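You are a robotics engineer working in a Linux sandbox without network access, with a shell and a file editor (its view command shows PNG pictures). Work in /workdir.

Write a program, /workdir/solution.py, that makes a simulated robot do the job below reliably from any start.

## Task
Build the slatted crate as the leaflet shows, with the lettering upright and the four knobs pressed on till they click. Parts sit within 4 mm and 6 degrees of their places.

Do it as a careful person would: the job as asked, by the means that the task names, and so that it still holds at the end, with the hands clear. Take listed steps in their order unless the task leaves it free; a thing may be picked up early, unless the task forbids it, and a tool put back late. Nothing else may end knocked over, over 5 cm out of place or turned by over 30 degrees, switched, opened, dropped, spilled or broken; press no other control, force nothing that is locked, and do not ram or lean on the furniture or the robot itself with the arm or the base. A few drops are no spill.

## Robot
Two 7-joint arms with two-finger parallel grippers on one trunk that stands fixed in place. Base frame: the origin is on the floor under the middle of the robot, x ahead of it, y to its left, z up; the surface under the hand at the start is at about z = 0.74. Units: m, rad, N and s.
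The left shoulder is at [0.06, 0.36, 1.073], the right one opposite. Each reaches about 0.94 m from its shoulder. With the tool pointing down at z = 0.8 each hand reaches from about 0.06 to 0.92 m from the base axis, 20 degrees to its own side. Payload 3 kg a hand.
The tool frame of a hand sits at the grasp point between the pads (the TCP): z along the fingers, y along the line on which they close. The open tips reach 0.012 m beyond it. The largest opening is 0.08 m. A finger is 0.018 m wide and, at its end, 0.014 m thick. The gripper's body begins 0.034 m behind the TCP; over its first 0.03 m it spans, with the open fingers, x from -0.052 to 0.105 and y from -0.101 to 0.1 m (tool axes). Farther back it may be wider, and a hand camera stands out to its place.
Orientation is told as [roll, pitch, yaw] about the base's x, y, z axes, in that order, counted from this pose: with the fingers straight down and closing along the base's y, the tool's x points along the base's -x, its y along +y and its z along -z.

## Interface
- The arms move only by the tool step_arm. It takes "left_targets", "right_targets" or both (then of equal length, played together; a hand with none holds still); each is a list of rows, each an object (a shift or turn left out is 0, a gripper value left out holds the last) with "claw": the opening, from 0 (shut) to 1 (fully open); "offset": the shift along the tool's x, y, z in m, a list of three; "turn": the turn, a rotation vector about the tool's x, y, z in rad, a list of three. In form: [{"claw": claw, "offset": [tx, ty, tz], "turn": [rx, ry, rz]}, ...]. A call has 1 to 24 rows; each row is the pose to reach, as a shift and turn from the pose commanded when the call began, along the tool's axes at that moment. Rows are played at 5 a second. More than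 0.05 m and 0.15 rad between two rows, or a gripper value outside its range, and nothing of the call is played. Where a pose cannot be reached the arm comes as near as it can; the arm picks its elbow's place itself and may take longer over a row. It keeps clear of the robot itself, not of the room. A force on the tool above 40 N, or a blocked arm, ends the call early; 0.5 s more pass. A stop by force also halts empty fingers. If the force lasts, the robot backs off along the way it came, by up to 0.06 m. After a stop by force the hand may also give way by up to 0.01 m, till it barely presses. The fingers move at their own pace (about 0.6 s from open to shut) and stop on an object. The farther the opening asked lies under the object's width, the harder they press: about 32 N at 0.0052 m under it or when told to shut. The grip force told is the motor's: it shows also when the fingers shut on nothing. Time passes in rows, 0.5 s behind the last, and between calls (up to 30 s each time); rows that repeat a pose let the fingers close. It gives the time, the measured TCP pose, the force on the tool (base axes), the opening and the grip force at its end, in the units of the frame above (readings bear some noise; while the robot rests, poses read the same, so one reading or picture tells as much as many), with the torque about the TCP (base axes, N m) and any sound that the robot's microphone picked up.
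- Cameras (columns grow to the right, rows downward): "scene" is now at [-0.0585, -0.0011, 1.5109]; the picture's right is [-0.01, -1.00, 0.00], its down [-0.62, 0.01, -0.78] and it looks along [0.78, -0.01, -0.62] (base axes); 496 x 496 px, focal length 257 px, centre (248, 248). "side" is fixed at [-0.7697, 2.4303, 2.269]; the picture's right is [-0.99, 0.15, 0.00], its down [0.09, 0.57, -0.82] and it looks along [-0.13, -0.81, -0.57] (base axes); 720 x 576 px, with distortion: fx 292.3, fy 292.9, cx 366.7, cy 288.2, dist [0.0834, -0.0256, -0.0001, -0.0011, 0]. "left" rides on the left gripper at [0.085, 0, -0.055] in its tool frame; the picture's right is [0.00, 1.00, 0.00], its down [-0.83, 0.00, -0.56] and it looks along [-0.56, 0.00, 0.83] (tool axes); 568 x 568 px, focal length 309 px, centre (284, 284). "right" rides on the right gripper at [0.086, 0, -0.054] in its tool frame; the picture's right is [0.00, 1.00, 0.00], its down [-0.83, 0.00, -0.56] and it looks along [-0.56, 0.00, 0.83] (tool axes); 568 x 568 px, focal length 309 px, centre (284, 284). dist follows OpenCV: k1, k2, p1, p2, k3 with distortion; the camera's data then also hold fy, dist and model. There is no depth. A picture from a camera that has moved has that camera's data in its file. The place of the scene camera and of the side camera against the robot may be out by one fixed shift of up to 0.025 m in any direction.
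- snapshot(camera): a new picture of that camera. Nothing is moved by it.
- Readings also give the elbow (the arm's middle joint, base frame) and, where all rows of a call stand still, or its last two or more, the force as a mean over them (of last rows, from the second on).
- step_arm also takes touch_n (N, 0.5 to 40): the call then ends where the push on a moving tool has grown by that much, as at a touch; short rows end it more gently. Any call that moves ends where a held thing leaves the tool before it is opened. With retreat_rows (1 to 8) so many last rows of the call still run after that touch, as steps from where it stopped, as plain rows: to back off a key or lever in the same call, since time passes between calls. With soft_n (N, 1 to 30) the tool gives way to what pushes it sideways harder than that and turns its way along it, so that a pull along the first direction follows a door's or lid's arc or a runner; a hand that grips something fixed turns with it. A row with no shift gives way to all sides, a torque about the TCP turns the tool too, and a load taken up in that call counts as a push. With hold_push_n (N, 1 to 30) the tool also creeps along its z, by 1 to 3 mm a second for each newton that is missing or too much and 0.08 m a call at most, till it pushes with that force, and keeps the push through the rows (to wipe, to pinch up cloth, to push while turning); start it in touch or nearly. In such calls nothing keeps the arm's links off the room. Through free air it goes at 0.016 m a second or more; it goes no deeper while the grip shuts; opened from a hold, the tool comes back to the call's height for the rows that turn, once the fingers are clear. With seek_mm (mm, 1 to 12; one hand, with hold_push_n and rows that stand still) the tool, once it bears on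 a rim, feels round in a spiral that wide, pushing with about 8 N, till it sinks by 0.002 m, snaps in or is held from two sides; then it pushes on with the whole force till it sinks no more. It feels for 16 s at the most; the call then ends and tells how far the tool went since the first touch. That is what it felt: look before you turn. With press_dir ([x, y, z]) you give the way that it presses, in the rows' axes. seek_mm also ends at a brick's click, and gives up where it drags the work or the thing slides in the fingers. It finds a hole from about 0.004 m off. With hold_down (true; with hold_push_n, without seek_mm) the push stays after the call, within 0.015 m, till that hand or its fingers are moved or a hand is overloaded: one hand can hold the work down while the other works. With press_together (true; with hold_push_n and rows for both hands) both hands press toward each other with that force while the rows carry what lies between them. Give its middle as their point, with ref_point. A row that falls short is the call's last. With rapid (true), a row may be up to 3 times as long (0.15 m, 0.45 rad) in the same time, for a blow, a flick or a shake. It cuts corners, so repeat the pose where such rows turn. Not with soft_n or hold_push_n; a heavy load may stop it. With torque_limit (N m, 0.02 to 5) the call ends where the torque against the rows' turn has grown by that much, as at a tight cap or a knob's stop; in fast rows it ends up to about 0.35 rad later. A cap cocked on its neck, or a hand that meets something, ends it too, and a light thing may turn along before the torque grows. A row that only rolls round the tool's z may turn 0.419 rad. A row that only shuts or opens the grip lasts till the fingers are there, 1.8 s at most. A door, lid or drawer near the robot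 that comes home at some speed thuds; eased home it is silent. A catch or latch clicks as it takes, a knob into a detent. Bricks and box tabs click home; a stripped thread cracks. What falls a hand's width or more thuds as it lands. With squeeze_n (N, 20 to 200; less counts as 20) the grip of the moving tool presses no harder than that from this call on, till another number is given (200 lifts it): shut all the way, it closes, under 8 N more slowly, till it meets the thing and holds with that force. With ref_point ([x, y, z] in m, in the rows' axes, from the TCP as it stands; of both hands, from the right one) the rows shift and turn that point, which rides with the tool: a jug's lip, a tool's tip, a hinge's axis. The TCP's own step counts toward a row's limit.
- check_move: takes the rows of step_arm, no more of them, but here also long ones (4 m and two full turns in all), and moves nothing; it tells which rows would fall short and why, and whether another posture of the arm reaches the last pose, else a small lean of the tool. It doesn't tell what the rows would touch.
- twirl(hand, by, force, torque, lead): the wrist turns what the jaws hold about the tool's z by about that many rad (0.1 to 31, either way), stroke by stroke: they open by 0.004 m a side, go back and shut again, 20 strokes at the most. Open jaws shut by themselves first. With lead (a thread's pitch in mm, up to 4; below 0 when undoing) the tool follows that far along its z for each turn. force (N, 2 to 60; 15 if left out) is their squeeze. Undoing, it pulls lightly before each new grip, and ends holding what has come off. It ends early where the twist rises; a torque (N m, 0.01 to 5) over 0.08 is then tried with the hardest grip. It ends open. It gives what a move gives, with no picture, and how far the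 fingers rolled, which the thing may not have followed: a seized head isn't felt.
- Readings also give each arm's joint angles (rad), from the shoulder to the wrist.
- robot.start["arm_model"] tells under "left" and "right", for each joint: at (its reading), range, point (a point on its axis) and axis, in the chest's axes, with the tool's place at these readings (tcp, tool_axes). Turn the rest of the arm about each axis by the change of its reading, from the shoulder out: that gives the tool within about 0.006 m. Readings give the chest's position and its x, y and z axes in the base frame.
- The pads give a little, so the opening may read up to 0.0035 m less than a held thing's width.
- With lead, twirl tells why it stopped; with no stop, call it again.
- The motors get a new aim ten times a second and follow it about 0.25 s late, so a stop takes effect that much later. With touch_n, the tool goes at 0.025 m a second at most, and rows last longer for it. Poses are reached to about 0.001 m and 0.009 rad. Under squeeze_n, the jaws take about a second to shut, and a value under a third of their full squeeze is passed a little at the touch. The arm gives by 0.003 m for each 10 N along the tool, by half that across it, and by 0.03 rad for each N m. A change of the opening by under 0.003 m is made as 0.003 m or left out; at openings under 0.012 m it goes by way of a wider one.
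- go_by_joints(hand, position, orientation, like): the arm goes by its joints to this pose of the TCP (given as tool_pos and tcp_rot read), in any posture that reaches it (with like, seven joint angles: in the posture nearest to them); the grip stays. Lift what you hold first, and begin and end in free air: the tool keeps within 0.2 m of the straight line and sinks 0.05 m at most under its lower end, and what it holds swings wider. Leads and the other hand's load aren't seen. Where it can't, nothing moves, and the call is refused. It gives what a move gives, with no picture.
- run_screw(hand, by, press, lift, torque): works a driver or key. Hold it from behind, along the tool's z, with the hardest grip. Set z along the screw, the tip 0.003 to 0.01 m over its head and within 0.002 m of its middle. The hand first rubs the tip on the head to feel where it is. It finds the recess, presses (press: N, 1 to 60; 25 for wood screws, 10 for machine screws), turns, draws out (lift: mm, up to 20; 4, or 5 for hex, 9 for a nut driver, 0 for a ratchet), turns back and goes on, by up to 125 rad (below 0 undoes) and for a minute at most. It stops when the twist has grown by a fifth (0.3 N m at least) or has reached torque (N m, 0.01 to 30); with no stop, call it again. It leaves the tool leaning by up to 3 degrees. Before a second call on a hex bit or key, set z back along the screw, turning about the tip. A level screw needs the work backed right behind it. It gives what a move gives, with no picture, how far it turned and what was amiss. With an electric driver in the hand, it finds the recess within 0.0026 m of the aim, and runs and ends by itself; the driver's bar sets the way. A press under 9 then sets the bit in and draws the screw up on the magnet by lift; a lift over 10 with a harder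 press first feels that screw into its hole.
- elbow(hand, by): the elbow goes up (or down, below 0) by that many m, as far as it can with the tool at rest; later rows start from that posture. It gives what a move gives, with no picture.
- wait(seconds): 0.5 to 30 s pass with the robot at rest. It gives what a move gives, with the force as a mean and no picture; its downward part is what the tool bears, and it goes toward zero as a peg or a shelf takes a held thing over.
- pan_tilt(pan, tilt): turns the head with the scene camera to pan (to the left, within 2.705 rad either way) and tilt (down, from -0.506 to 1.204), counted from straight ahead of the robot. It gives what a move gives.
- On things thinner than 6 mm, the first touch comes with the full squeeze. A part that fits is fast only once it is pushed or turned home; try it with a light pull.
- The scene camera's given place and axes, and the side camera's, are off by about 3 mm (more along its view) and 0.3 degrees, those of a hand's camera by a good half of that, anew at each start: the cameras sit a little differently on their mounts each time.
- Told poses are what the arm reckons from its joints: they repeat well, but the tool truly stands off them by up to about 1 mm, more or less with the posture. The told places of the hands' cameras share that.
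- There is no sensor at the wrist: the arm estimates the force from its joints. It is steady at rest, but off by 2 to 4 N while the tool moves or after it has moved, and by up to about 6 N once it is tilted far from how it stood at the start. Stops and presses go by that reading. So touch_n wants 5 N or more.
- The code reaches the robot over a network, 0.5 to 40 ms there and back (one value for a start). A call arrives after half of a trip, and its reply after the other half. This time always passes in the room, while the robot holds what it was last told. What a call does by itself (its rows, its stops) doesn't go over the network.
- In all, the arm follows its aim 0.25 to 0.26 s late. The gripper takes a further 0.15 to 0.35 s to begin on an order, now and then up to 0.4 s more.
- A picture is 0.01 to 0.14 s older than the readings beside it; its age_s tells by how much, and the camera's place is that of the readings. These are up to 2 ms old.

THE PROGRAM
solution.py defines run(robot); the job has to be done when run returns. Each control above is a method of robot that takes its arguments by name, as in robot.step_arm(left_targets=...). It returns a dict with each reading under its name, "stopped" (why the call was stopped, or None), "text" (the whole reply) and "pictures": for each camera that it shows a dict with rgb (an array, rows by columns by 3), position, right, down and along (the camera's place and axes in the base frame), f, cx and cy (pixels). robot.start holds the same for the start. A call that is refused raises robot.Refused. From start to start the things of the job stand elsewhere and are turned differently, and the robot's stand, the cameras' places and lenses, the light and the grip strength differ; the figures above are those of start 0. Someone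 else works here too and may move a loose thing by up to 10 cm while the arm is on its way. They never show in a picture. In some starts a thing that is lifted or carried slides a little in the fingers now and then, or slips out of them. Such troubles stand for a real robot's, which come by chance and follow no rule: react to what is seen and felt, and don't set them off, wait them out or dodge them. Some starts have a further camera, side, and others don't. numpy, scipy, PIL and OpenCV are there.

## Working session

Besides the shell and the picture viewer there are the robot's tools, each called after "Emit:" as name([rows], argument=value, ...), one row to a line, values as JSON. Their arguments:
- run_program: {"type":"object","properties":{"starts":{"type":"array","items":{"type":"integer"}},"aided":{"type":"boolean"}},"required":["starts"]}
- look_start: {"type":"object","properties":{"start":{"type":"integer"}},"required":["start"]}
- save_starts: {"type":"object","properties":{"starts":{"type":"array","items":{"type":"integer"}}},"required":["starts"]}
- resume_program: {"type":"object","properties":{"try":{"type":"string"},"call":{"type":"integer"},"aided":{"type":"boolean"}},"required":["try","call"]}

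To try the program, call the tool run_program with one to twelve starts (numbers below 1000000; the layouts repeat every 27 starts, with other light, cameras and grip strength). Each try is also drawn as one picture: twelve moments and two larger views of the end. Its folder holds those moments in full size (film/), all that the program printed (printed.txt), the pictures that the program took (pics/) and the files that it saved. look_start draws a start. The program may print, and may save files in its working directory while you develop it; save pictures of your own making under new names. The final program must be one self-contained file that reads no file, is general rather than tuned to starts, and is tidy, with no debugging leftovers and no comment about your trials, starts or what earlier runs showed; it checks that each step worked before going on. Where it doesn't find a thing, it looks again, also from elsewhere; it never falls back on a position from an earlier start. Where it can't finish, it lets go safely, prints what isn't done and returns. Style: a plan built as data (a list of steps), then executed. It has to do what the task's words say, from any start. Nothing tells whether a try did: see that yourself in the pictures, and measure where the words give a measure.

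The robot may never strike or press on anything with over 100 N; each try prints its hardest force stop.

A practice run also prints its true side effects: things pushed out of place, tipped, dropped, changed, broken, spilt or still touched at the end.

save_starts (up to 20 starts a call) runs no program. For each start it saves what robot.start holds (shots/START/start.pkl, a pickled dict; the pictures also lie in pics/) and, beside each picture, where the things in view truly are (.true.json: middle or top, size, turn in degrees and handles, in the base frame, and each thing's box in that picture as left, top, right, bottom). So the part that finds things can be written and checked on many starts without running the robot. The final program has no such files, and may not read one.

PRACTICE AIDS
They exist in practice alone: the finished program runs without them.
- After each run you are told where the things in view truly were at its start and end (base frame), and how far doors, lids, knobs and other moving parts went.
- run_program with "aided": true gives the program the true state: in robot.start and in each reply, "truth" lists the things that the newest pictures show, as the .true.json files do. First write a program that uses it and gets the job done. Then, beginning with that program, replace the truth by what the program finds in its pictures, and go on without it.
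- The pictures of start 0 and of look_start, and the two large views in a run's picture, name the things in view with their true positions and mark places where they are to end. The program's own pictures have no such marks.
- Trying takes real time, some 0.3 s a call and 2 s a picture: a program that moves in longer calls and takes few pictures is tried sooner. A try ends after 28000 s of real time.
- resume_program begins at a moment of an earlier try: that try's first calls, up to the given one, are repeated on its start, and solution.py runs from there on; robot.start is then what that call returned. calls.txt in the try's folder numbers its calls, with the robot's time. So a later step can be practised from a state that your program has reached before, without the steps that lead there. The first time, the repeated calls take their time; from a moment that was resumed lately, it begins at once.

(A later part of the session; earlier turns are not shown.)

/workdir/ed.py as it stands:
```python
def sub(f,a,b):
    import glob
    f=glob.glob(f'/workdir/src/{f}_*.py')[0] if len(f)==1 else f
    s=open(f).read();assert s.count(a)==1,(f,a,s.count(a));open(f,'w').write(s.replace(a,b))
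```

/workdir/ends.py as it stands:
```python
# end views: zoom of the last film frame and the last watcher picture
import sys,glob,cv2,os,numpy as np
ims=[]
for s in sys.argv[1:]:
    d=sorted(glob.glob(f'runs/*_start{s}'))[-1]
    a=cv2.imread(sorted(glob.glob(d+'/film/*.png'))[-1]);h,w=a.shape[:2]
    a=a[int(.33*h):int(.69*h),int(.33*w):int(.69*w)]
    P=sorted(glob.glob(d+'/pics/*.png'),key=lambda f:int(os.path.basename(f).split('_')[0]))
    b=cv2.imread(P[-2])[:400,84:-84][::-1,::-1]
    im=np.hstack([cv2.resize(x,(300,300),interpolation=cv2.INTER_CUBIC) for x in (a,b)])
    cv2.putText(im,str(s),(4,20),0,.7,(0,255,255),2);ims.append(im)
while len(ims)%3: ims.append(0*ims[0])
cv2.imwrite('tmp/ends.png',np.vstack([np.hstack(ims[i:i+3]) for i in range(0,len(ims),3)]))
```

View /workdir/tmp/a.png

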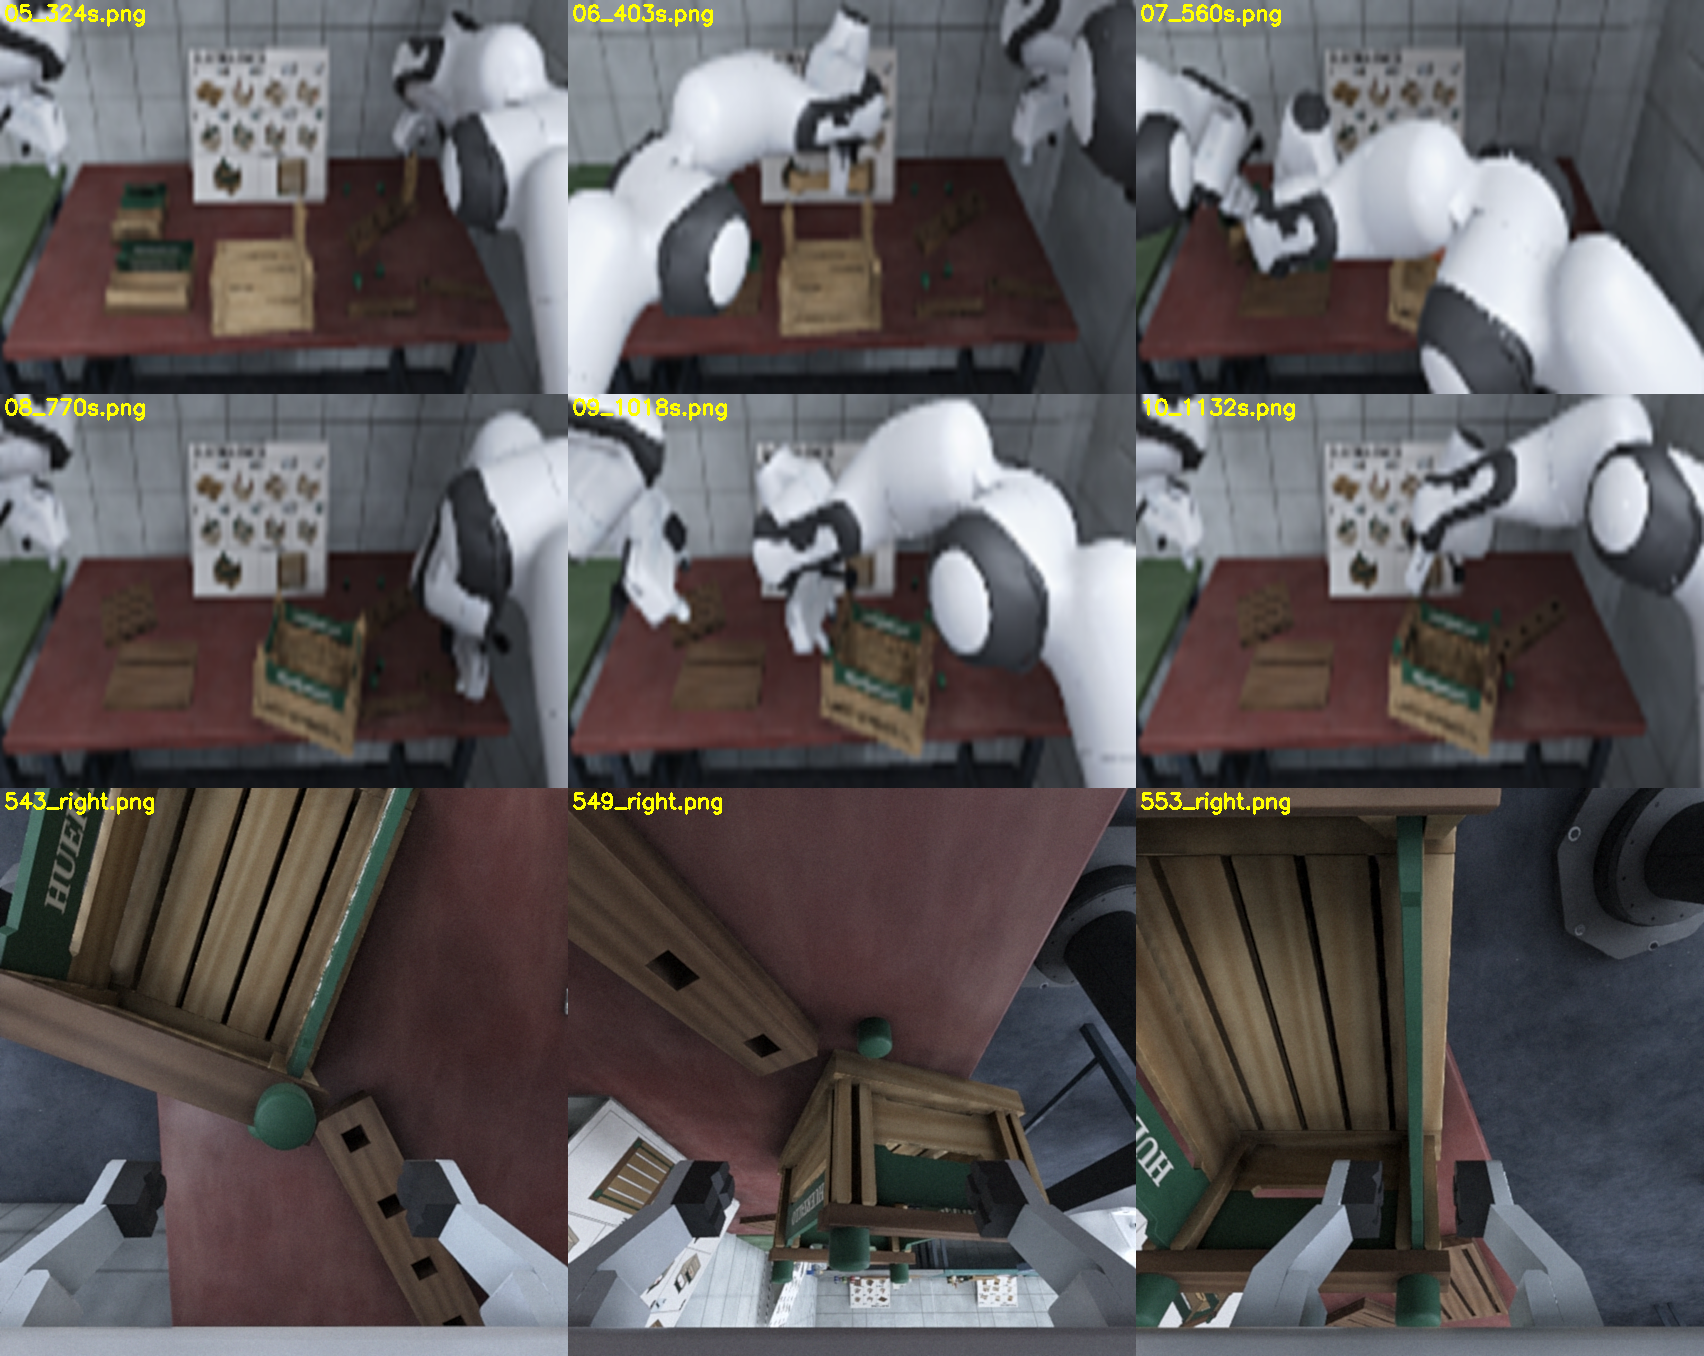

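```bash
cd /workdir && sed -n 1782,1815p solution.py; grep -n "first_stroke" src/*.py; cat ed.py; cat mk.sh
```

```text
    def first_stroke(self, rating, patience=120):
        """The first of the strokes that bring the thing most cheaply to a pose with a good rating, or None."""
        def cell(pose, size):
            return (*np.round(pose[:2, 3] / size), round(yaw_of(pose @ inv(self.thing.pose)) / (6 * DEG)))

        def go_on(pose, spent, first):
            left.add(cell(pose, 24 * MM))
            for options in self.strokes(pose):
                heapq.heappush(queue, (spent + options[0].cost, next(order), spent, first, options))

        queue, order, left, rated = [], itertools.count(), set(), set()
        best, least = None, np.inf
        go_on(self.thing.pose, 0, None)
        while queue and queue[0][0] < least:
            _, _, spent, first, options = heapq.heappop(queue)
            goal = options[0].goal
            way = None if cell(goal, 6 * MM) in rated else self.roomiest(options, first is None)
            if way:
                rated.add(cell(goal, 6 * MM))
                total = spent + way.cost + rating(goal)
                if total < least:
                    total += sum(6 * np.isinf(rating(shift(*nudge * SCATTER) @ goal)) for nudge in NUDGES[1:])
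                if total < least:
                    best, least = first or way, total
                if cell(goal, 24 * MM) not in left and len(left) < (8 if best else patience):
                    go_on(goal, spent + way.cost, first or way)
        return best


# ---------------------------------------------------------------- doing the work

IN_HAND = slack((8, 0.5, 8), (0.4, 10, 0.4))
KNOB_IN_HAND = slack((3, 0.5, 3), 0.4)
src/e_planning.py:577:    def first_stroke(self, rating, patience=120):
src/f_skills.py:238:        return shover.first_stroke(lifting_cost(self.arms, part, relief))
src/f_skills.py:460:            way = Shover(self.arms, thing, scene.table, self.relief(thing)).first_stroke(rating, patience=10)
src/f_skills.py:542:                way = Shover(self.arms, rack, self.scene.table, self.relief(rack)).first_stroke(rating)
def sub(f,a,b):
    import glob
    f=glob.glob(f'/workdir/src/{f}_*.py')[0] if len(f)==1 else f
    s=open(f).read();assert s.count(a)==1,(f,a,s.count(a));open(f,'w').write(s.replace(a,b))
#!/bin/sh
cd /workdir; if [ "$1" = final ]; then cat src/[a-y]_*.py > solution.py; else cat src/[a-z]_*.py > solution.py; fi; python -m py_compile solution.py && wc -l solution.py
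```

```bash
cd /workdir && sed -n 1,40p solution.py; echo ......; grep -n "#" solution.py | grep -v -- "----" ; echo ......; grep -n -E "open\(|pickle|imwrite|truth|print\(" solution.py
```

```text
"""Build the slatted crate: posts, plain slats, green slats, carrying bars, knobs.

Parts are found by colour in the hand cameras' pictures and measured by fitting their edges.
The job is a list of steps (see make_plan); each step is checked by touch and sight.
"""
import heapq
import itertools
from collections import namedtuple
from contextlib import suppress
from functools import lru_cache, partial

import cv2
import numpy as np
from scipy.spatial import cKDTree
from scipy.spatial.transform import Rotation

MM = 0.001
DEG = np.pi / 180
TABLE_Z = 0.74
UP = np.array([0.0, 0.0, 1.0])
NUDGES = np.array([[0, 0], [1, 0], [-1, 0], [0, 1], [0, -1]])


class Trouble(Exception):
    """A step did not go as it should."""


class OutOfReach(Trouble):
    """A hand cannot get where it should."""


class NoWay(OutOfReach):
    """A hand has not set out, for want of a path."""


# Pictures that show too little can also end a step by a computation that has no result.
MISHAPS = (Trouble, ValueError, LookupError, cv2.error)


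# ---------------------------------------------------------------- poses
......
36:# Pictures that show too little can also end a step by a computation that has no result.
342:# The parts in the leaflet's order, with their poses on the crate's floor.
490:# How far edges are sought in the rounds of a fit, in pixels.
508:    weight = np.minimum(norm(along) / 6, 0.8) * np.minimum(depth / 0.17, 1) ** 2  # close up, edges look rounded
1211:# Between two near posts the hand has no room to go all the way down: the slat slides the last bit.
1213:FIRM = 3.0  # grasps that cost more serve to move a part, but not to fit it
1216:FORKED = 0.07  # the opening for pushing with both fingers
1217:PRESSED = 5 * MM  # how far the fingertips go down to bear on a thing's top
1218:SCATTER = 7 * MM  # how far off its goal a pushed thing may end
1221:# A grasp's poses are the hand's in the part's frame: as it comes, and once the pads have squared the part up.
1695:        self.snags = self.leans and self.ground > TABLE_Z + 8 * MM  # its lower edge may catch in a rack's slot
......
2438:            print(f'{step.title}: {mishap}')
2447:            print('Not done:', ', '.join(step.title for step in plan[index:-1]))
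2449:    print('The crate is built.')
```

```bash
cd /workdir && python - <<'E'
from ed import sub
sub('e','''        queue, order, left, rated = [], itertools.count(), set(), set()
''','''        if not len(self.points):  # something else covers all of it
            return None
        queue, order, left, rated = [], itertools.count(), set(), set()
''')
E
sh mk.sh final && diff solution.py tmp/sol_final_032.py; rm -rf tmp/src034; cp -r src tmp/src034; python -c "
used=[303,317,331,345,359,373,387,401,415,429,443,457]
print(sorted(s%27 for s in used))
new=[540+k for k in range(27) if k not in {s%27 for s in used}];print(new)"
```

```text
2451 solution.py
1793,1794d1792
<         if not len(self.points):  # something else covers all of it
<             return None
[6, 7, 8, 9, 10, 11, 20, 21, 22, 23, 24, 25]
[540, 541, 542, 543, 544, 545, 552, 553, 554, 555, 556, 557, 558, 559, 566]
```

Emit:
run_program(starts=[540,542,544,552,554,556,558,566])

```text
start 540: the program ran to its end; ended at 798 s after 392 calls; force stops 0; side effects: none; picture: runs/034_start540/film.png
truly, at the start (base frame, m): slatted crate floor middle [0.729, 0.049, 0.752], turned -92.0 degrees; corner post middle [0.773, -0.151, 0.81], turned -89.0 degrees; corner post middle [0.774, -0.217, 0.81], turned -89.0 degrees; corner post middle [0.775, -0.283, 0.81], turned -89.0 degrees; corner post middle [0.775, -0.349, 0.81], turned -89.0 degrees; long plain slat middle [0.578, 0.348, 0.766], turned -101.0 degrees; long plain slat middle [0.615, 0.341, 0.766], turned -101.0 degrees; long green slat middle [0.652, 0.334, 0.766], turned -101.0 degrees; long green slat middle [0.69, 0.327, 0.766], turned -101.0 degrees; short plain slat middle [0.759, 0.385, 0.766],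 turned -85.0 degrees; short plain slat middle [0.797, 0.389, 0.766], turned -85.0 degrees; short green slat middle [0.835, 0.393, 0.766], turned -85.0 degrees; short green slat middle [0.873, 0.396, 0.766], turned -85.0 degrees; carrying bar middle [0.595, -0.412, 0.746], turned 42.0 degrees; carrying bar middle [0.661, -0.201, 0.746], turned -92.0 degrees; post knob middle [0.596, 0.113, 0.75], turned -15.0 degrees
truly, at the end (base frame, m): slatted crate floor middle [0.629, -0.016, 0.752], turned -84.0 degrees; corner post middle [0.569, -0.132, 0.81], turned -84.0 degrees; corner post middle [0.545, 0.083, 0.81], turned -83.0 degrees; corner post middle [0.713, -0.116, 0.81], turned -84.0 degrees; corner post middle [0.69, 0.099, 0.81], turned -83.0 degrees; long plain slat middle [0.702, -0.008, 0.786], turned -84.0 degrees; long plain slat middle [0.557, -0.024, 0.786], turned -84.0 degrees; long green slat middle [0.702, -0.008, 0.83], turned -83.0 degrees; long green slat middle [0.557, -0.024, 0.83], turned -84.0 degrees; short plain slat middle [0.641, -0.124, 0.786], turned 6.0 degrees; short plain slat middle [0.618, 0.091, 0.786], turned 6.0 degrees; short green slat middle [0.642, -0.124, 0.83], turned -174.0 degrees; short green slat middle [0.618, 0.091, 0.83], turned 6.0 degrees; carrying bar middle [0.641, -0.123, 0.859], turned 6.0 degrees; carrying bar middle [0.618, 0.091, 0.859], turned -174.0 degrees; post knob middle [0.69, 0.099, 0.876], turned -98.0 degrees
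The crate is built.

start 542: the program ran to its end; ended at 950 s after 462 calls; force stops 0; side effects: none; picture: runs/034_start542/film.png
truly, at the start (base frame, m): slatted crate floor middle [0.716, 0.139, 0.752], turned -84.0 degrees; corner post middle [0.796, -0.116, 0.81], turned -90.0 degrees; corner post middle [0.796, -0.182, 0.81], turned -90.0 degrees; corner post middle [0.796, -0.248, 0.81], turned -90.0 degrees; corner post middle [0.796, -0.314, 0.81], turned -90.0 degrees; long plain slat middle [0.585, 0.42, 0.766], turned -85.0 degrees; long plain slat middle [0.623, 0.423, 0.766], turned -85.0 degrees; long green slat middle [0.661, 0.426, 0.766], turned -85.0 degrees; long green slat middle [0.699, 0.429, 0.766], turned -85.0 degrees; short plain slat middle [0.823, 0.449, 0.766], turned -102.0 degrees; short plain slat middle [0.861, 0.441, 0.766], turned -102.0 degrees; short green slat middle [0.898, 0.433, 0.766], turned -102.0 degrees; short green slat middle [0.935, 0.425, 0.766], turned -102.0 degrees; carrying bar middle [0.579, -0.266, 0.746], turned 46.0 degrees; carrying bar middle [0.714, -0.148, 0.746], turned -102.0 degrees; post knob middle [0.561, 0.051, 0.75], turned -112.0 degrees
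truly, at the end (base frame, m): slatted crate floor middle [0.655, 0.053, 0.752], turned -68.0 degrees; corner post middle [0.628, -0.074, 0.81], turned -69.0 degrees; corner post middle [0.547, 0.126, 0.81], turned -68.0 degrees; corner post middle [0.763, -0.02, 0.81], turned -158.0 degrees; corner post middle [0.683, 0.181, 0.81], turned -69.0 degrees; long plain slat middle [0.723, 0.08, 0.786], turned -68.0 degrees; long plain slat middle [0.588, 0.025, 0.786], turned -68.0 degrees; long green slat middle [0.724, 0.08, 0.83], turned -68.0 degrees; long green slat middle [0.588, 0.026, 0.83], turned -68.0 degrees; short plain slat middle [0.615, 0.153, 0.786], turned -158.0 degrees; short plain slat middle [0.696, -0.047, 0.786], turned 22.0 degrees; short green slat middle [0.696, -0.048, 0.83], turned -158.0 degrees; short green slat middle [0.615, 0.153, 0.83], turned -158.0 degrees; carrying bar middle [0.695, -0.048, 0.859], turned 22.0 degrees; carrying bar middle [0.614, 0.153, 0.859], turned -158.0 degrees; post knob middle [0.547, 0.126, 0.876], turned -119.0 degrees
make room for the crate: the fingers did not close on the bar
The crate is built.

start 544: the program ran to its end; ended at 884 s after 422 calls; force stops 0; side effects: none; picture: runs/034_start544/film.png
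truly, at the start (base frame, m): slatted crate floor middle [0.722, 0.088, 0.752], turned -87.0 degrees; corner post middle [0.796, -0.166, 0.81], turned -90.0 degrees; corner post middle [0.796, -0.232, 0.81], turned -90.0 degrees; corner post middle [0.796, -0.298, 0.81], turned -90.0 degrees; corner post middle [0.796, -0.364, 0.81], turned -90.0 degrees; long plain slat middle [0.582, 0.38, 0.766], turned -88.0 degrees; long plain slat middle [0.62, 0.381, 0.766], turned -88.0 degrees; long green slat middle [0.658, 0.382, 0.766], turned -88.0 degrees; long green slat middle [0.696, 0.384, 0.766], turned -88.0 degrees; short plain slat middle [0.802, 0.361, 0.766], turned -88.0 degrees; short plain slat middle [0.84, 0.363, 0.766], turned -88.0 degrees; short green slat middle [0.878, 0.364, 0.766], turned -88.0 degrees; short green slat middle [0.916, 0.365, 0.766], turned -88.0 degrees; carrying bar middle [0.616, -0.434, 0.746], turned -43.0 degrees; carrying bar middle [0.627, -0.233, 0.746], turned 33.0 degrees; post knob middle [0.63, -0.134, 0.75], turned 74.0 degrees
truly, at the end (base frame, m): slatted crate floor middle [0.653, 0.05, 0.752], turned -72.0 degrees; corner post middle [0.689, 0.175, 0.81], turned -72.0 degrees; corner post middle [0.617, -0.076, 0.81], turned -72.0 degrees; corner post middle [0.55, 0.13, 0.81], turned -72.0 degrees; corner post middle [0.756, -0.03, 0.81], turned 18.0 degrees; long plain slat middle [0.722, 0.072, 0.786], turned -72.0 degrees; long plain slat middle [0.583, 0.027, 0.786], turned -72.0 degrees; long green slat middle [0.723, 0.072, 0.83], turned -72.0 degrees; long green slat middle [0.584, 0.027, 0.83], turned -72.0 degrees; short plain slat middle [0.687, -0.053, 0.786], turned -162.0 degrees; short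 plain slat middle [0.62, 0.153, 0.786], turned 18.0 degrees; short green slat middle [0.687, -0.052, 0.83], turned 18.0 degrees; short green slat middle [0.62, 0.153, 0.83], turned 18.0 degrees; carrying bar middle [0.619, 0.153, 0.859], turned 18.0 degrees; carrying bar middle [0.686, -0.053, 0.859], turned 18.0 degrees; post knob middle [0.756, -0.03, 0.876], turned 32.0 degrees
fit post 1: the post slipped out of the fingers
fit short green slat 2: the short green slat slipped out of the fingers
The crate is built.

start 552: the program ran to its end; ended at 766 s after 385 calls; force stops 0; side effects: none; picture: runs/034_start552/film.png
truly, at the start (base frame, m): slatted crate floor middle [0.672, 0.015, 0.752], turned -92.0 degrees; corner post middle [0.733, -0.241, 0.81], turned -85.0 degrees; corner post middle [0.739, -0.307, 0.81], turned -85.0 degrees; corner post middle [0.745, -0.373, 0.81], turned -85.0 degrees; corner post middle [0.751, -0.439, 0.81], turned -85.0 degrees; long plain slat middle [0.572, 0.344, 0.766], turned -101.0 degrees; long plain slat middle [0.609, 0.337, 0.766], turned -101.0 degrees; long green slat middle [0.646, 0.33, 0.766], turned -101.0 degrees; long green slat middle [0.684, 0.323, 0.766], turned -101.0 degrees; short plain slat middle [0.803, 0.335, 0.766], turned -87.0 degrees; short plain slat middle [0.841, 0.337, 0.766], turned -87.0 degrees; short green slat middle [0.879, 0.339, 0.766], turned -87.0 degrees; short green slat middle [0.917, 0.341, 0.766], turned -87.0 degrees; carrying bar middle [0.524, -0.269, 0.746], turned 91.0 degrees; carrying bar middle [0.864, -0.375, 0.746], turned -96.0 degrees; post knob middle [0.757, -0.148, 0.75], turned -103.0 degrees
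truly, at the end (base frame, m): slatted crate floor middle [0.625, -0.012, 0.752], turned -85.0 degrees; corner post middle [0.543, 0.089, 0.81], turned -85.0 degrees; corner post middle [0.561, -0.126, 0.81], turned -84.0 degrees; corner post middle [0.707, -0.114, 0.81], turned -85.0 degrees; corner post middle [0.689, 0.101, 0.81], turned -85.0 degrees; long plain slat middle [0.698, -0.007, 0.786], turned -85.0 degrees; long plain slat middle [0.552, -0.019, 0.786], turned -85.0 degrees; long green slat middle [0.698, -0.006, 0.83], turned -85.0 degrees; long green slat middle [0.552, -0.018, 0.83], turned -85.0 degrees; short plain slat middle [0.635, -0.12, 0.786], turned -175.0 degrees; short plain slat middle [0.616, 0.096, 0.786], turned 5.0 degrees; short green slat middle [0.617, 0.095, 0.83], turned 5.0 degrees; short green slat middle [0.635, -0.12, 0.83], turned 5.0 degrees; carrying bar middle [0.634, -0.119, 0.859], turned 5.0 degrees; carrying bar middle [0.615, 0.095, 0.859], turned -176.0 degrees; post knob middle [0.707, -0.114, 0.876], turned 177.0 degrees
The crate is built.

start 554: the program ran to its end; ended at 819 s after 404 calls; force stops 0; side effects: none; picture: runs/034_start554/film.png
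truly, at the start (base frame, m): slatted crate floor middle [0.765, 0.03, 0.752], turned -90.0 degrees; corner post middle [0.837, -0.264, 0.81], turned -90.0 degrees; corner post middle [0.837, -0.33, 0.81], turned -90.0 degrees; corner post middle [0.837, -0.396, 0.81], turned -90.0 degrees; corner post middle [0.838, -0.462, 0.81], turned -90.0 degrees; long plain slat middle [0.606, 0.305, 0.766], turned -83.0 degrees; long plain slat middle [0.644, 0.309, 0.766], turned -83.0 degrees; long green slat middle [0.682, 0.314, 0.766], turned -83.0 degrees; long green slat middle [0.72, 0.318, 0.766], turned -83.0 degrees; short plain slat middle [0.832, 0.337, 0.766], turned -83.0 degrees; short plain slat middle [0.87, 0.342, 0.766], turned -83.0 degrees; short green slat middle [0.907, 0.346, 0.766], turned -83.0 degrees; short green slat middle [0.945, 0.351, 0.766], turned -83.0 degrees; carrying bar middle [0.671, -0.322, 0.746], turned 91.0 degrees; carrying bar middle [0.597, -0.389, 0.746], turned -88.0 degrees; post knob middle [0.629, -0.137, 0.75], turned -145.0 degrees
truly, at the end (base frame, m): slatted crate floor middle [0.665, -0.005, 0.752], turned -89.0 degrees; corner post middle [0.737, 0.104, 0.81], turned -89.0 degrees; corner post middle [0.593, -0.114, 0.81], turned -89.0 degrees; corner post middle [0.591, 0.102, 0.81], turned -89.0 degrees; corner post middle [0.74, -0.112, 0.81], turned 1.0 degrees; long plain slat middle [0.738, -0.004, 0.786], turned -89.0 degrees; long plain slat middle [0.592, -0.006, 0.786], turned 91.0 degrees; long green slat middle [0.738, -0.004, 0.83], turned -89.0 degrees; long green slat middle [0.592, -0.005, 0.83], turned -89.0 degrees; short plain slat middle [0.667, -0.113, 0.786], turned -179.0 degrees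; short plain slat middle [0.663, 0.103, 0.786], turned 1.0 degrees; short green slat middle [0.663, 0.103, 0.83], turned 1.0 degrees; short green slat middle [0.667, -0.113, 0.83], turned 1.0 degrees; carrying bar middle [0.666, -0.113, 0.859], turned 1.0 degrees; carrying bar middle [0.663, 0.104, 0.859], turned -179.0 degrees; post knob middle [0.591, 0.102, 0.876], turned -172.0 degrees
The crate is built.

start 556: the program ran to its end; ended at 753 s after 380 calls; force stops 0; side effects: none; picture: runs/034_start556/film.png
truly, at the start (base frame, m): slatted crate floor middle [0.678, 0.027, 0.752], turned -8.0 degrees; corner post middle [0.796, -0.216, 0.81], turned -90.0 degrees; corner post middle [0.796, -0.282, 0.81], turned -90.0 degrees; corner post middle [0.796, -0.348, 0.81], turned -90.0 degrees; corner post middle [0.796, -0.414, 0.81], turned -90.0 degrees; long plain slat middle [0.585, 0.326, 0.766], turned -84.0 degrees; long plain slat middle [0.623, 0.329, 0.766], turned -84.0 degrees; long green slat middle [0.661, 0.333, 0.766], turned -84.0 degrees; long green slat middle [0.699, 0.337, 0.766], turned -84.0 degrees; short plain slat middle [0.798, 0.306, 0.766], turned -75.0 degrees; short plain slat middle [0.835, 0.316, 0.766], turned -75.0 degrees; short green slat middle [0.872, 0.326, 0.766], turned -75.0 degrees; short green slat middle [0.909, 0.336, 0.766], turned -75.0 degrees; carrying bar middle [0.665, -0.422, 0.746], turned 70.0 degrees; carrying bar middle [0.616, -0.186, 0.746], turned 172.0 degrees; post knob middle [0.59, -0.124, 0.75], turned -169.0 degrees
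truly, at the end (base frame, m): slatted crate floor middle [0.64, 0.01, 0.752], turned 1.0 degrees; corner post middle [0.746, 0.085, 0.81], turned -89.0 degrees; corner post middle [0.533, -0.065, 0.81], turned -89.0 degrees; corner post middle [0.53, 0.081, 0.81], turned -89.0 degrees; corner post middle [0.749, -0.061, 0.81], turned 1.0 degrees; long plain slat middle [0.642, -0.063, 0.786], turned 1.0 degrees; long plain slat middle [0.638, 0.082, 0.786], turned 1.0 degrees; long green slat middle [0.642, -0.063, 0.83], turned 1.0 degrees; long green slat middle [0.639, 0.083, 0.83], turned 1.0 degrees; short plain slat middle [0.748, 0.012, 0.786], turned -89.0 degrees; short plain slat middle [0.532, 0.008, 0.786], turned -89.0 degrees; short green slat middle [0.748, 0.012, 0.83], turned -89.0 degrees; short green slat middle [0.531, 0.008, 0.83], turned -89.0 degrees; carrying bar middle [0.532, 0.008, 0.859], turned 91.0 degrees; carrying bar middle [0.747, 0.012, 0.859], turned -89.0 degrees; post knob middle [0.749, -0.061, 0.876], turned -168.0 degrees
fit bar 1: the bar is not where it was
The crate is built.

start 558: the program ran to its end; ended at 792 s after 397 calls; force stops 0; side effects: none; picture: runs/034_start558/film.png
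truly, at the start (base frame, m): slatted crate floor middle [0.671, 0.042, 0.752], turned 97.0 degrees; corner post middle [0.783, -0.159, 0.81], turned -87.0 degrees; corner post middle [0.787, -0.225, 0.81], turned -87.0 degrees; corner post middle [0.79, -0.291, 0.81], turned -87.0 degrees; corner post middle [0.794, -0.356, 0.81], turned -87.0 degrees; long plain slat middle [0.586, 0.376, 0.766], turned -89.0 degrees; long plain slat middle [0.624, 0.376, 0.766], turned -89.0 degrees; long green slat middle [0.661, 0.377, 0.766], turned -89.0 degrees; long green slat middle [0.699, 0.378, 0.766], turned -89.0 degrees; short plain slat middle [0.8, 0.365, 0.766], turned -90.0 degrees; short plain slat middle [0.838, 0.365, 0.766], turned -90.0 degrees; short green slat middle [0.876, 0.365, 0.766], turned -90.0 degrees; short green slat middle [0.914, 0.365, 0.766], turned -90.0 degrees; carrying bar middle [0.662, -0.417, 0.746], turned 88.0 degrees; carrying bar middle [0.875, -0.286, 0.746], turned -81.0 degrees; post knob middle [0.566, -0.256, 0.75], turned 61.0 degrees
truly, at the end (base frame, m): slatted crate floor middle [0.616, -0.006, 0.752], turned 92.0 degrees; corner post middle [0.686, 0.104, 0.81], turned 2.0 degrees; corner post middle [0.692, -0.112, 0.81], turned -179.0 degrees; corner post middle [0.546, -0.116, 0.81], turned -88.0 degrees; corner post middle [0.54, 0.1, 0.81], turned -89.0 degrees; long plain slat middle [0.689, -0.004, 0.786], turned -89.0 degrees; long plain slat middle [0.543, -0.007, 0.786], turned -89.0 degrees; long green slat middle [0.689, -0.004, 0.83], turned -89.0 degrees; long green slat middle [0.543, -0.007, 0.83], turned -89.0 degrees; short plain slat middle [0.619, -0.114, 0.786], turned 1.0 degrees; short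 plain slat middle [0.614, 0.102, 0.786], turned 2.0 degrees; short green slat middle [0.619, -0.114, 0.83], turned 1.0 degrees; short green slat middle [0.614, 0.102, 0.83], turned 2.0 degrees; carrying bar middle [0.62, -0.114, 0.859], turned 2.0 degrees; carrying bar middle [0.613, 0.102, 0.859], turned -178.0 degrees; post knob middle [0.546, -0.116, 0.876], turned 94.0 degrees
The crate is built.

start 566: the program ran to its end; ended at 735 s after 366 calls; force stops 0; side effects: none; picture: runs/034_start566/film.png
truly, at the start (base frame, m): slatted crate floor middle [0.731, -0.021, 0.752], turned -89.0 degrees; corner post middle [0.796, -0.216, 0.81], turned -90.0 degrees; corner post middle [0.796, -0.282, 0.81], turned -90.0 degrees; corner post middle [0.796, -0.348, 0.81], turned -90.0 degrees; corner post middle [0.796, -0.414, 0.81], turned -90.0 degrees; long plain slat middle [0.561, 0.249, 0.766], turned -83.0 degrees; long plain slat middle [0.598, 0.254, 0.766], turned -83.0 degrees; long green slat middle [0.636, 0.258, 0.766], turned -83.0 degrees; long green slat middle [0.674, 0.263, 0.766], turned -83.0 degrees; short plain slat middle [0.774, 0.331, 0.766], turned -74.0 degrees; short plain slat middle [0.811, 0.342, 0.766], turned -74.0 degrees; short green slat middle [0.847, 0.352, 0.766], turned -74.0 degrees; short green slat middle [0.884, 0.363, 0.766], turned -74.0 degrees; carrying bar middle [0.687, -0.28, 0.746], turned 119.0 degrees; carrying bar middle [0.573, -0.146, 0.746], turned 109.0 degrees; post knob middle [0.6, -0.446, 0.75], turned 141.0 degrees
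truly, at the end (base frame, m): slatted crate floor middle [0.632, -0.03, 0.752], turned -81.0 degrees; corner post middle [0.721, -0.126, 0.81], turned 9.0 degrees; corner post middle [0.544, 0.066, 0.81], turned -81.0 degrees; corner post middle [0.688, 0.088, 0.81], turned -81.0 degrees; corner post middle [0.577, -0.148, 0.81], turned 9.0 degrees; long plain slat middle [0.704, -0.019, 0.786], turned -81.0 degrees; long plain slat middle [0.56, -0.041, 0.786], turned -81.0 degrees; long green slat middle [0.705, -0.019, 0.83], turned -81.0 degrees; long green slat middle [0.56, -0.041, 0.83], turned -81.0 degrees; short plain slat middle [0.649, -0.137, 0.786], turned -171.0 degrees; short plain slat middle [0.616, 0.077, 0.786], turned 9.0 degrees; short green slat middle [0.649, -0.137, 0.83], turned -171.0 degrees; short green slat middle [0.616, 0.076, 0.83], turned 9.0 degrees; carrying bar middle [0.648, -0.137, 0.859], turned 9.0 degrees; carrying bar middle [0.616, 0.076, 0.859], turned -172.0 degrees; post knob middle [0.544, 0.066, 0.876], turned 150.0 degrees
The crate is built.
```

```bash
cd /workdir && python ends.py 540 542 544 552 554 556 558 566
```

```text
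(no output)
```

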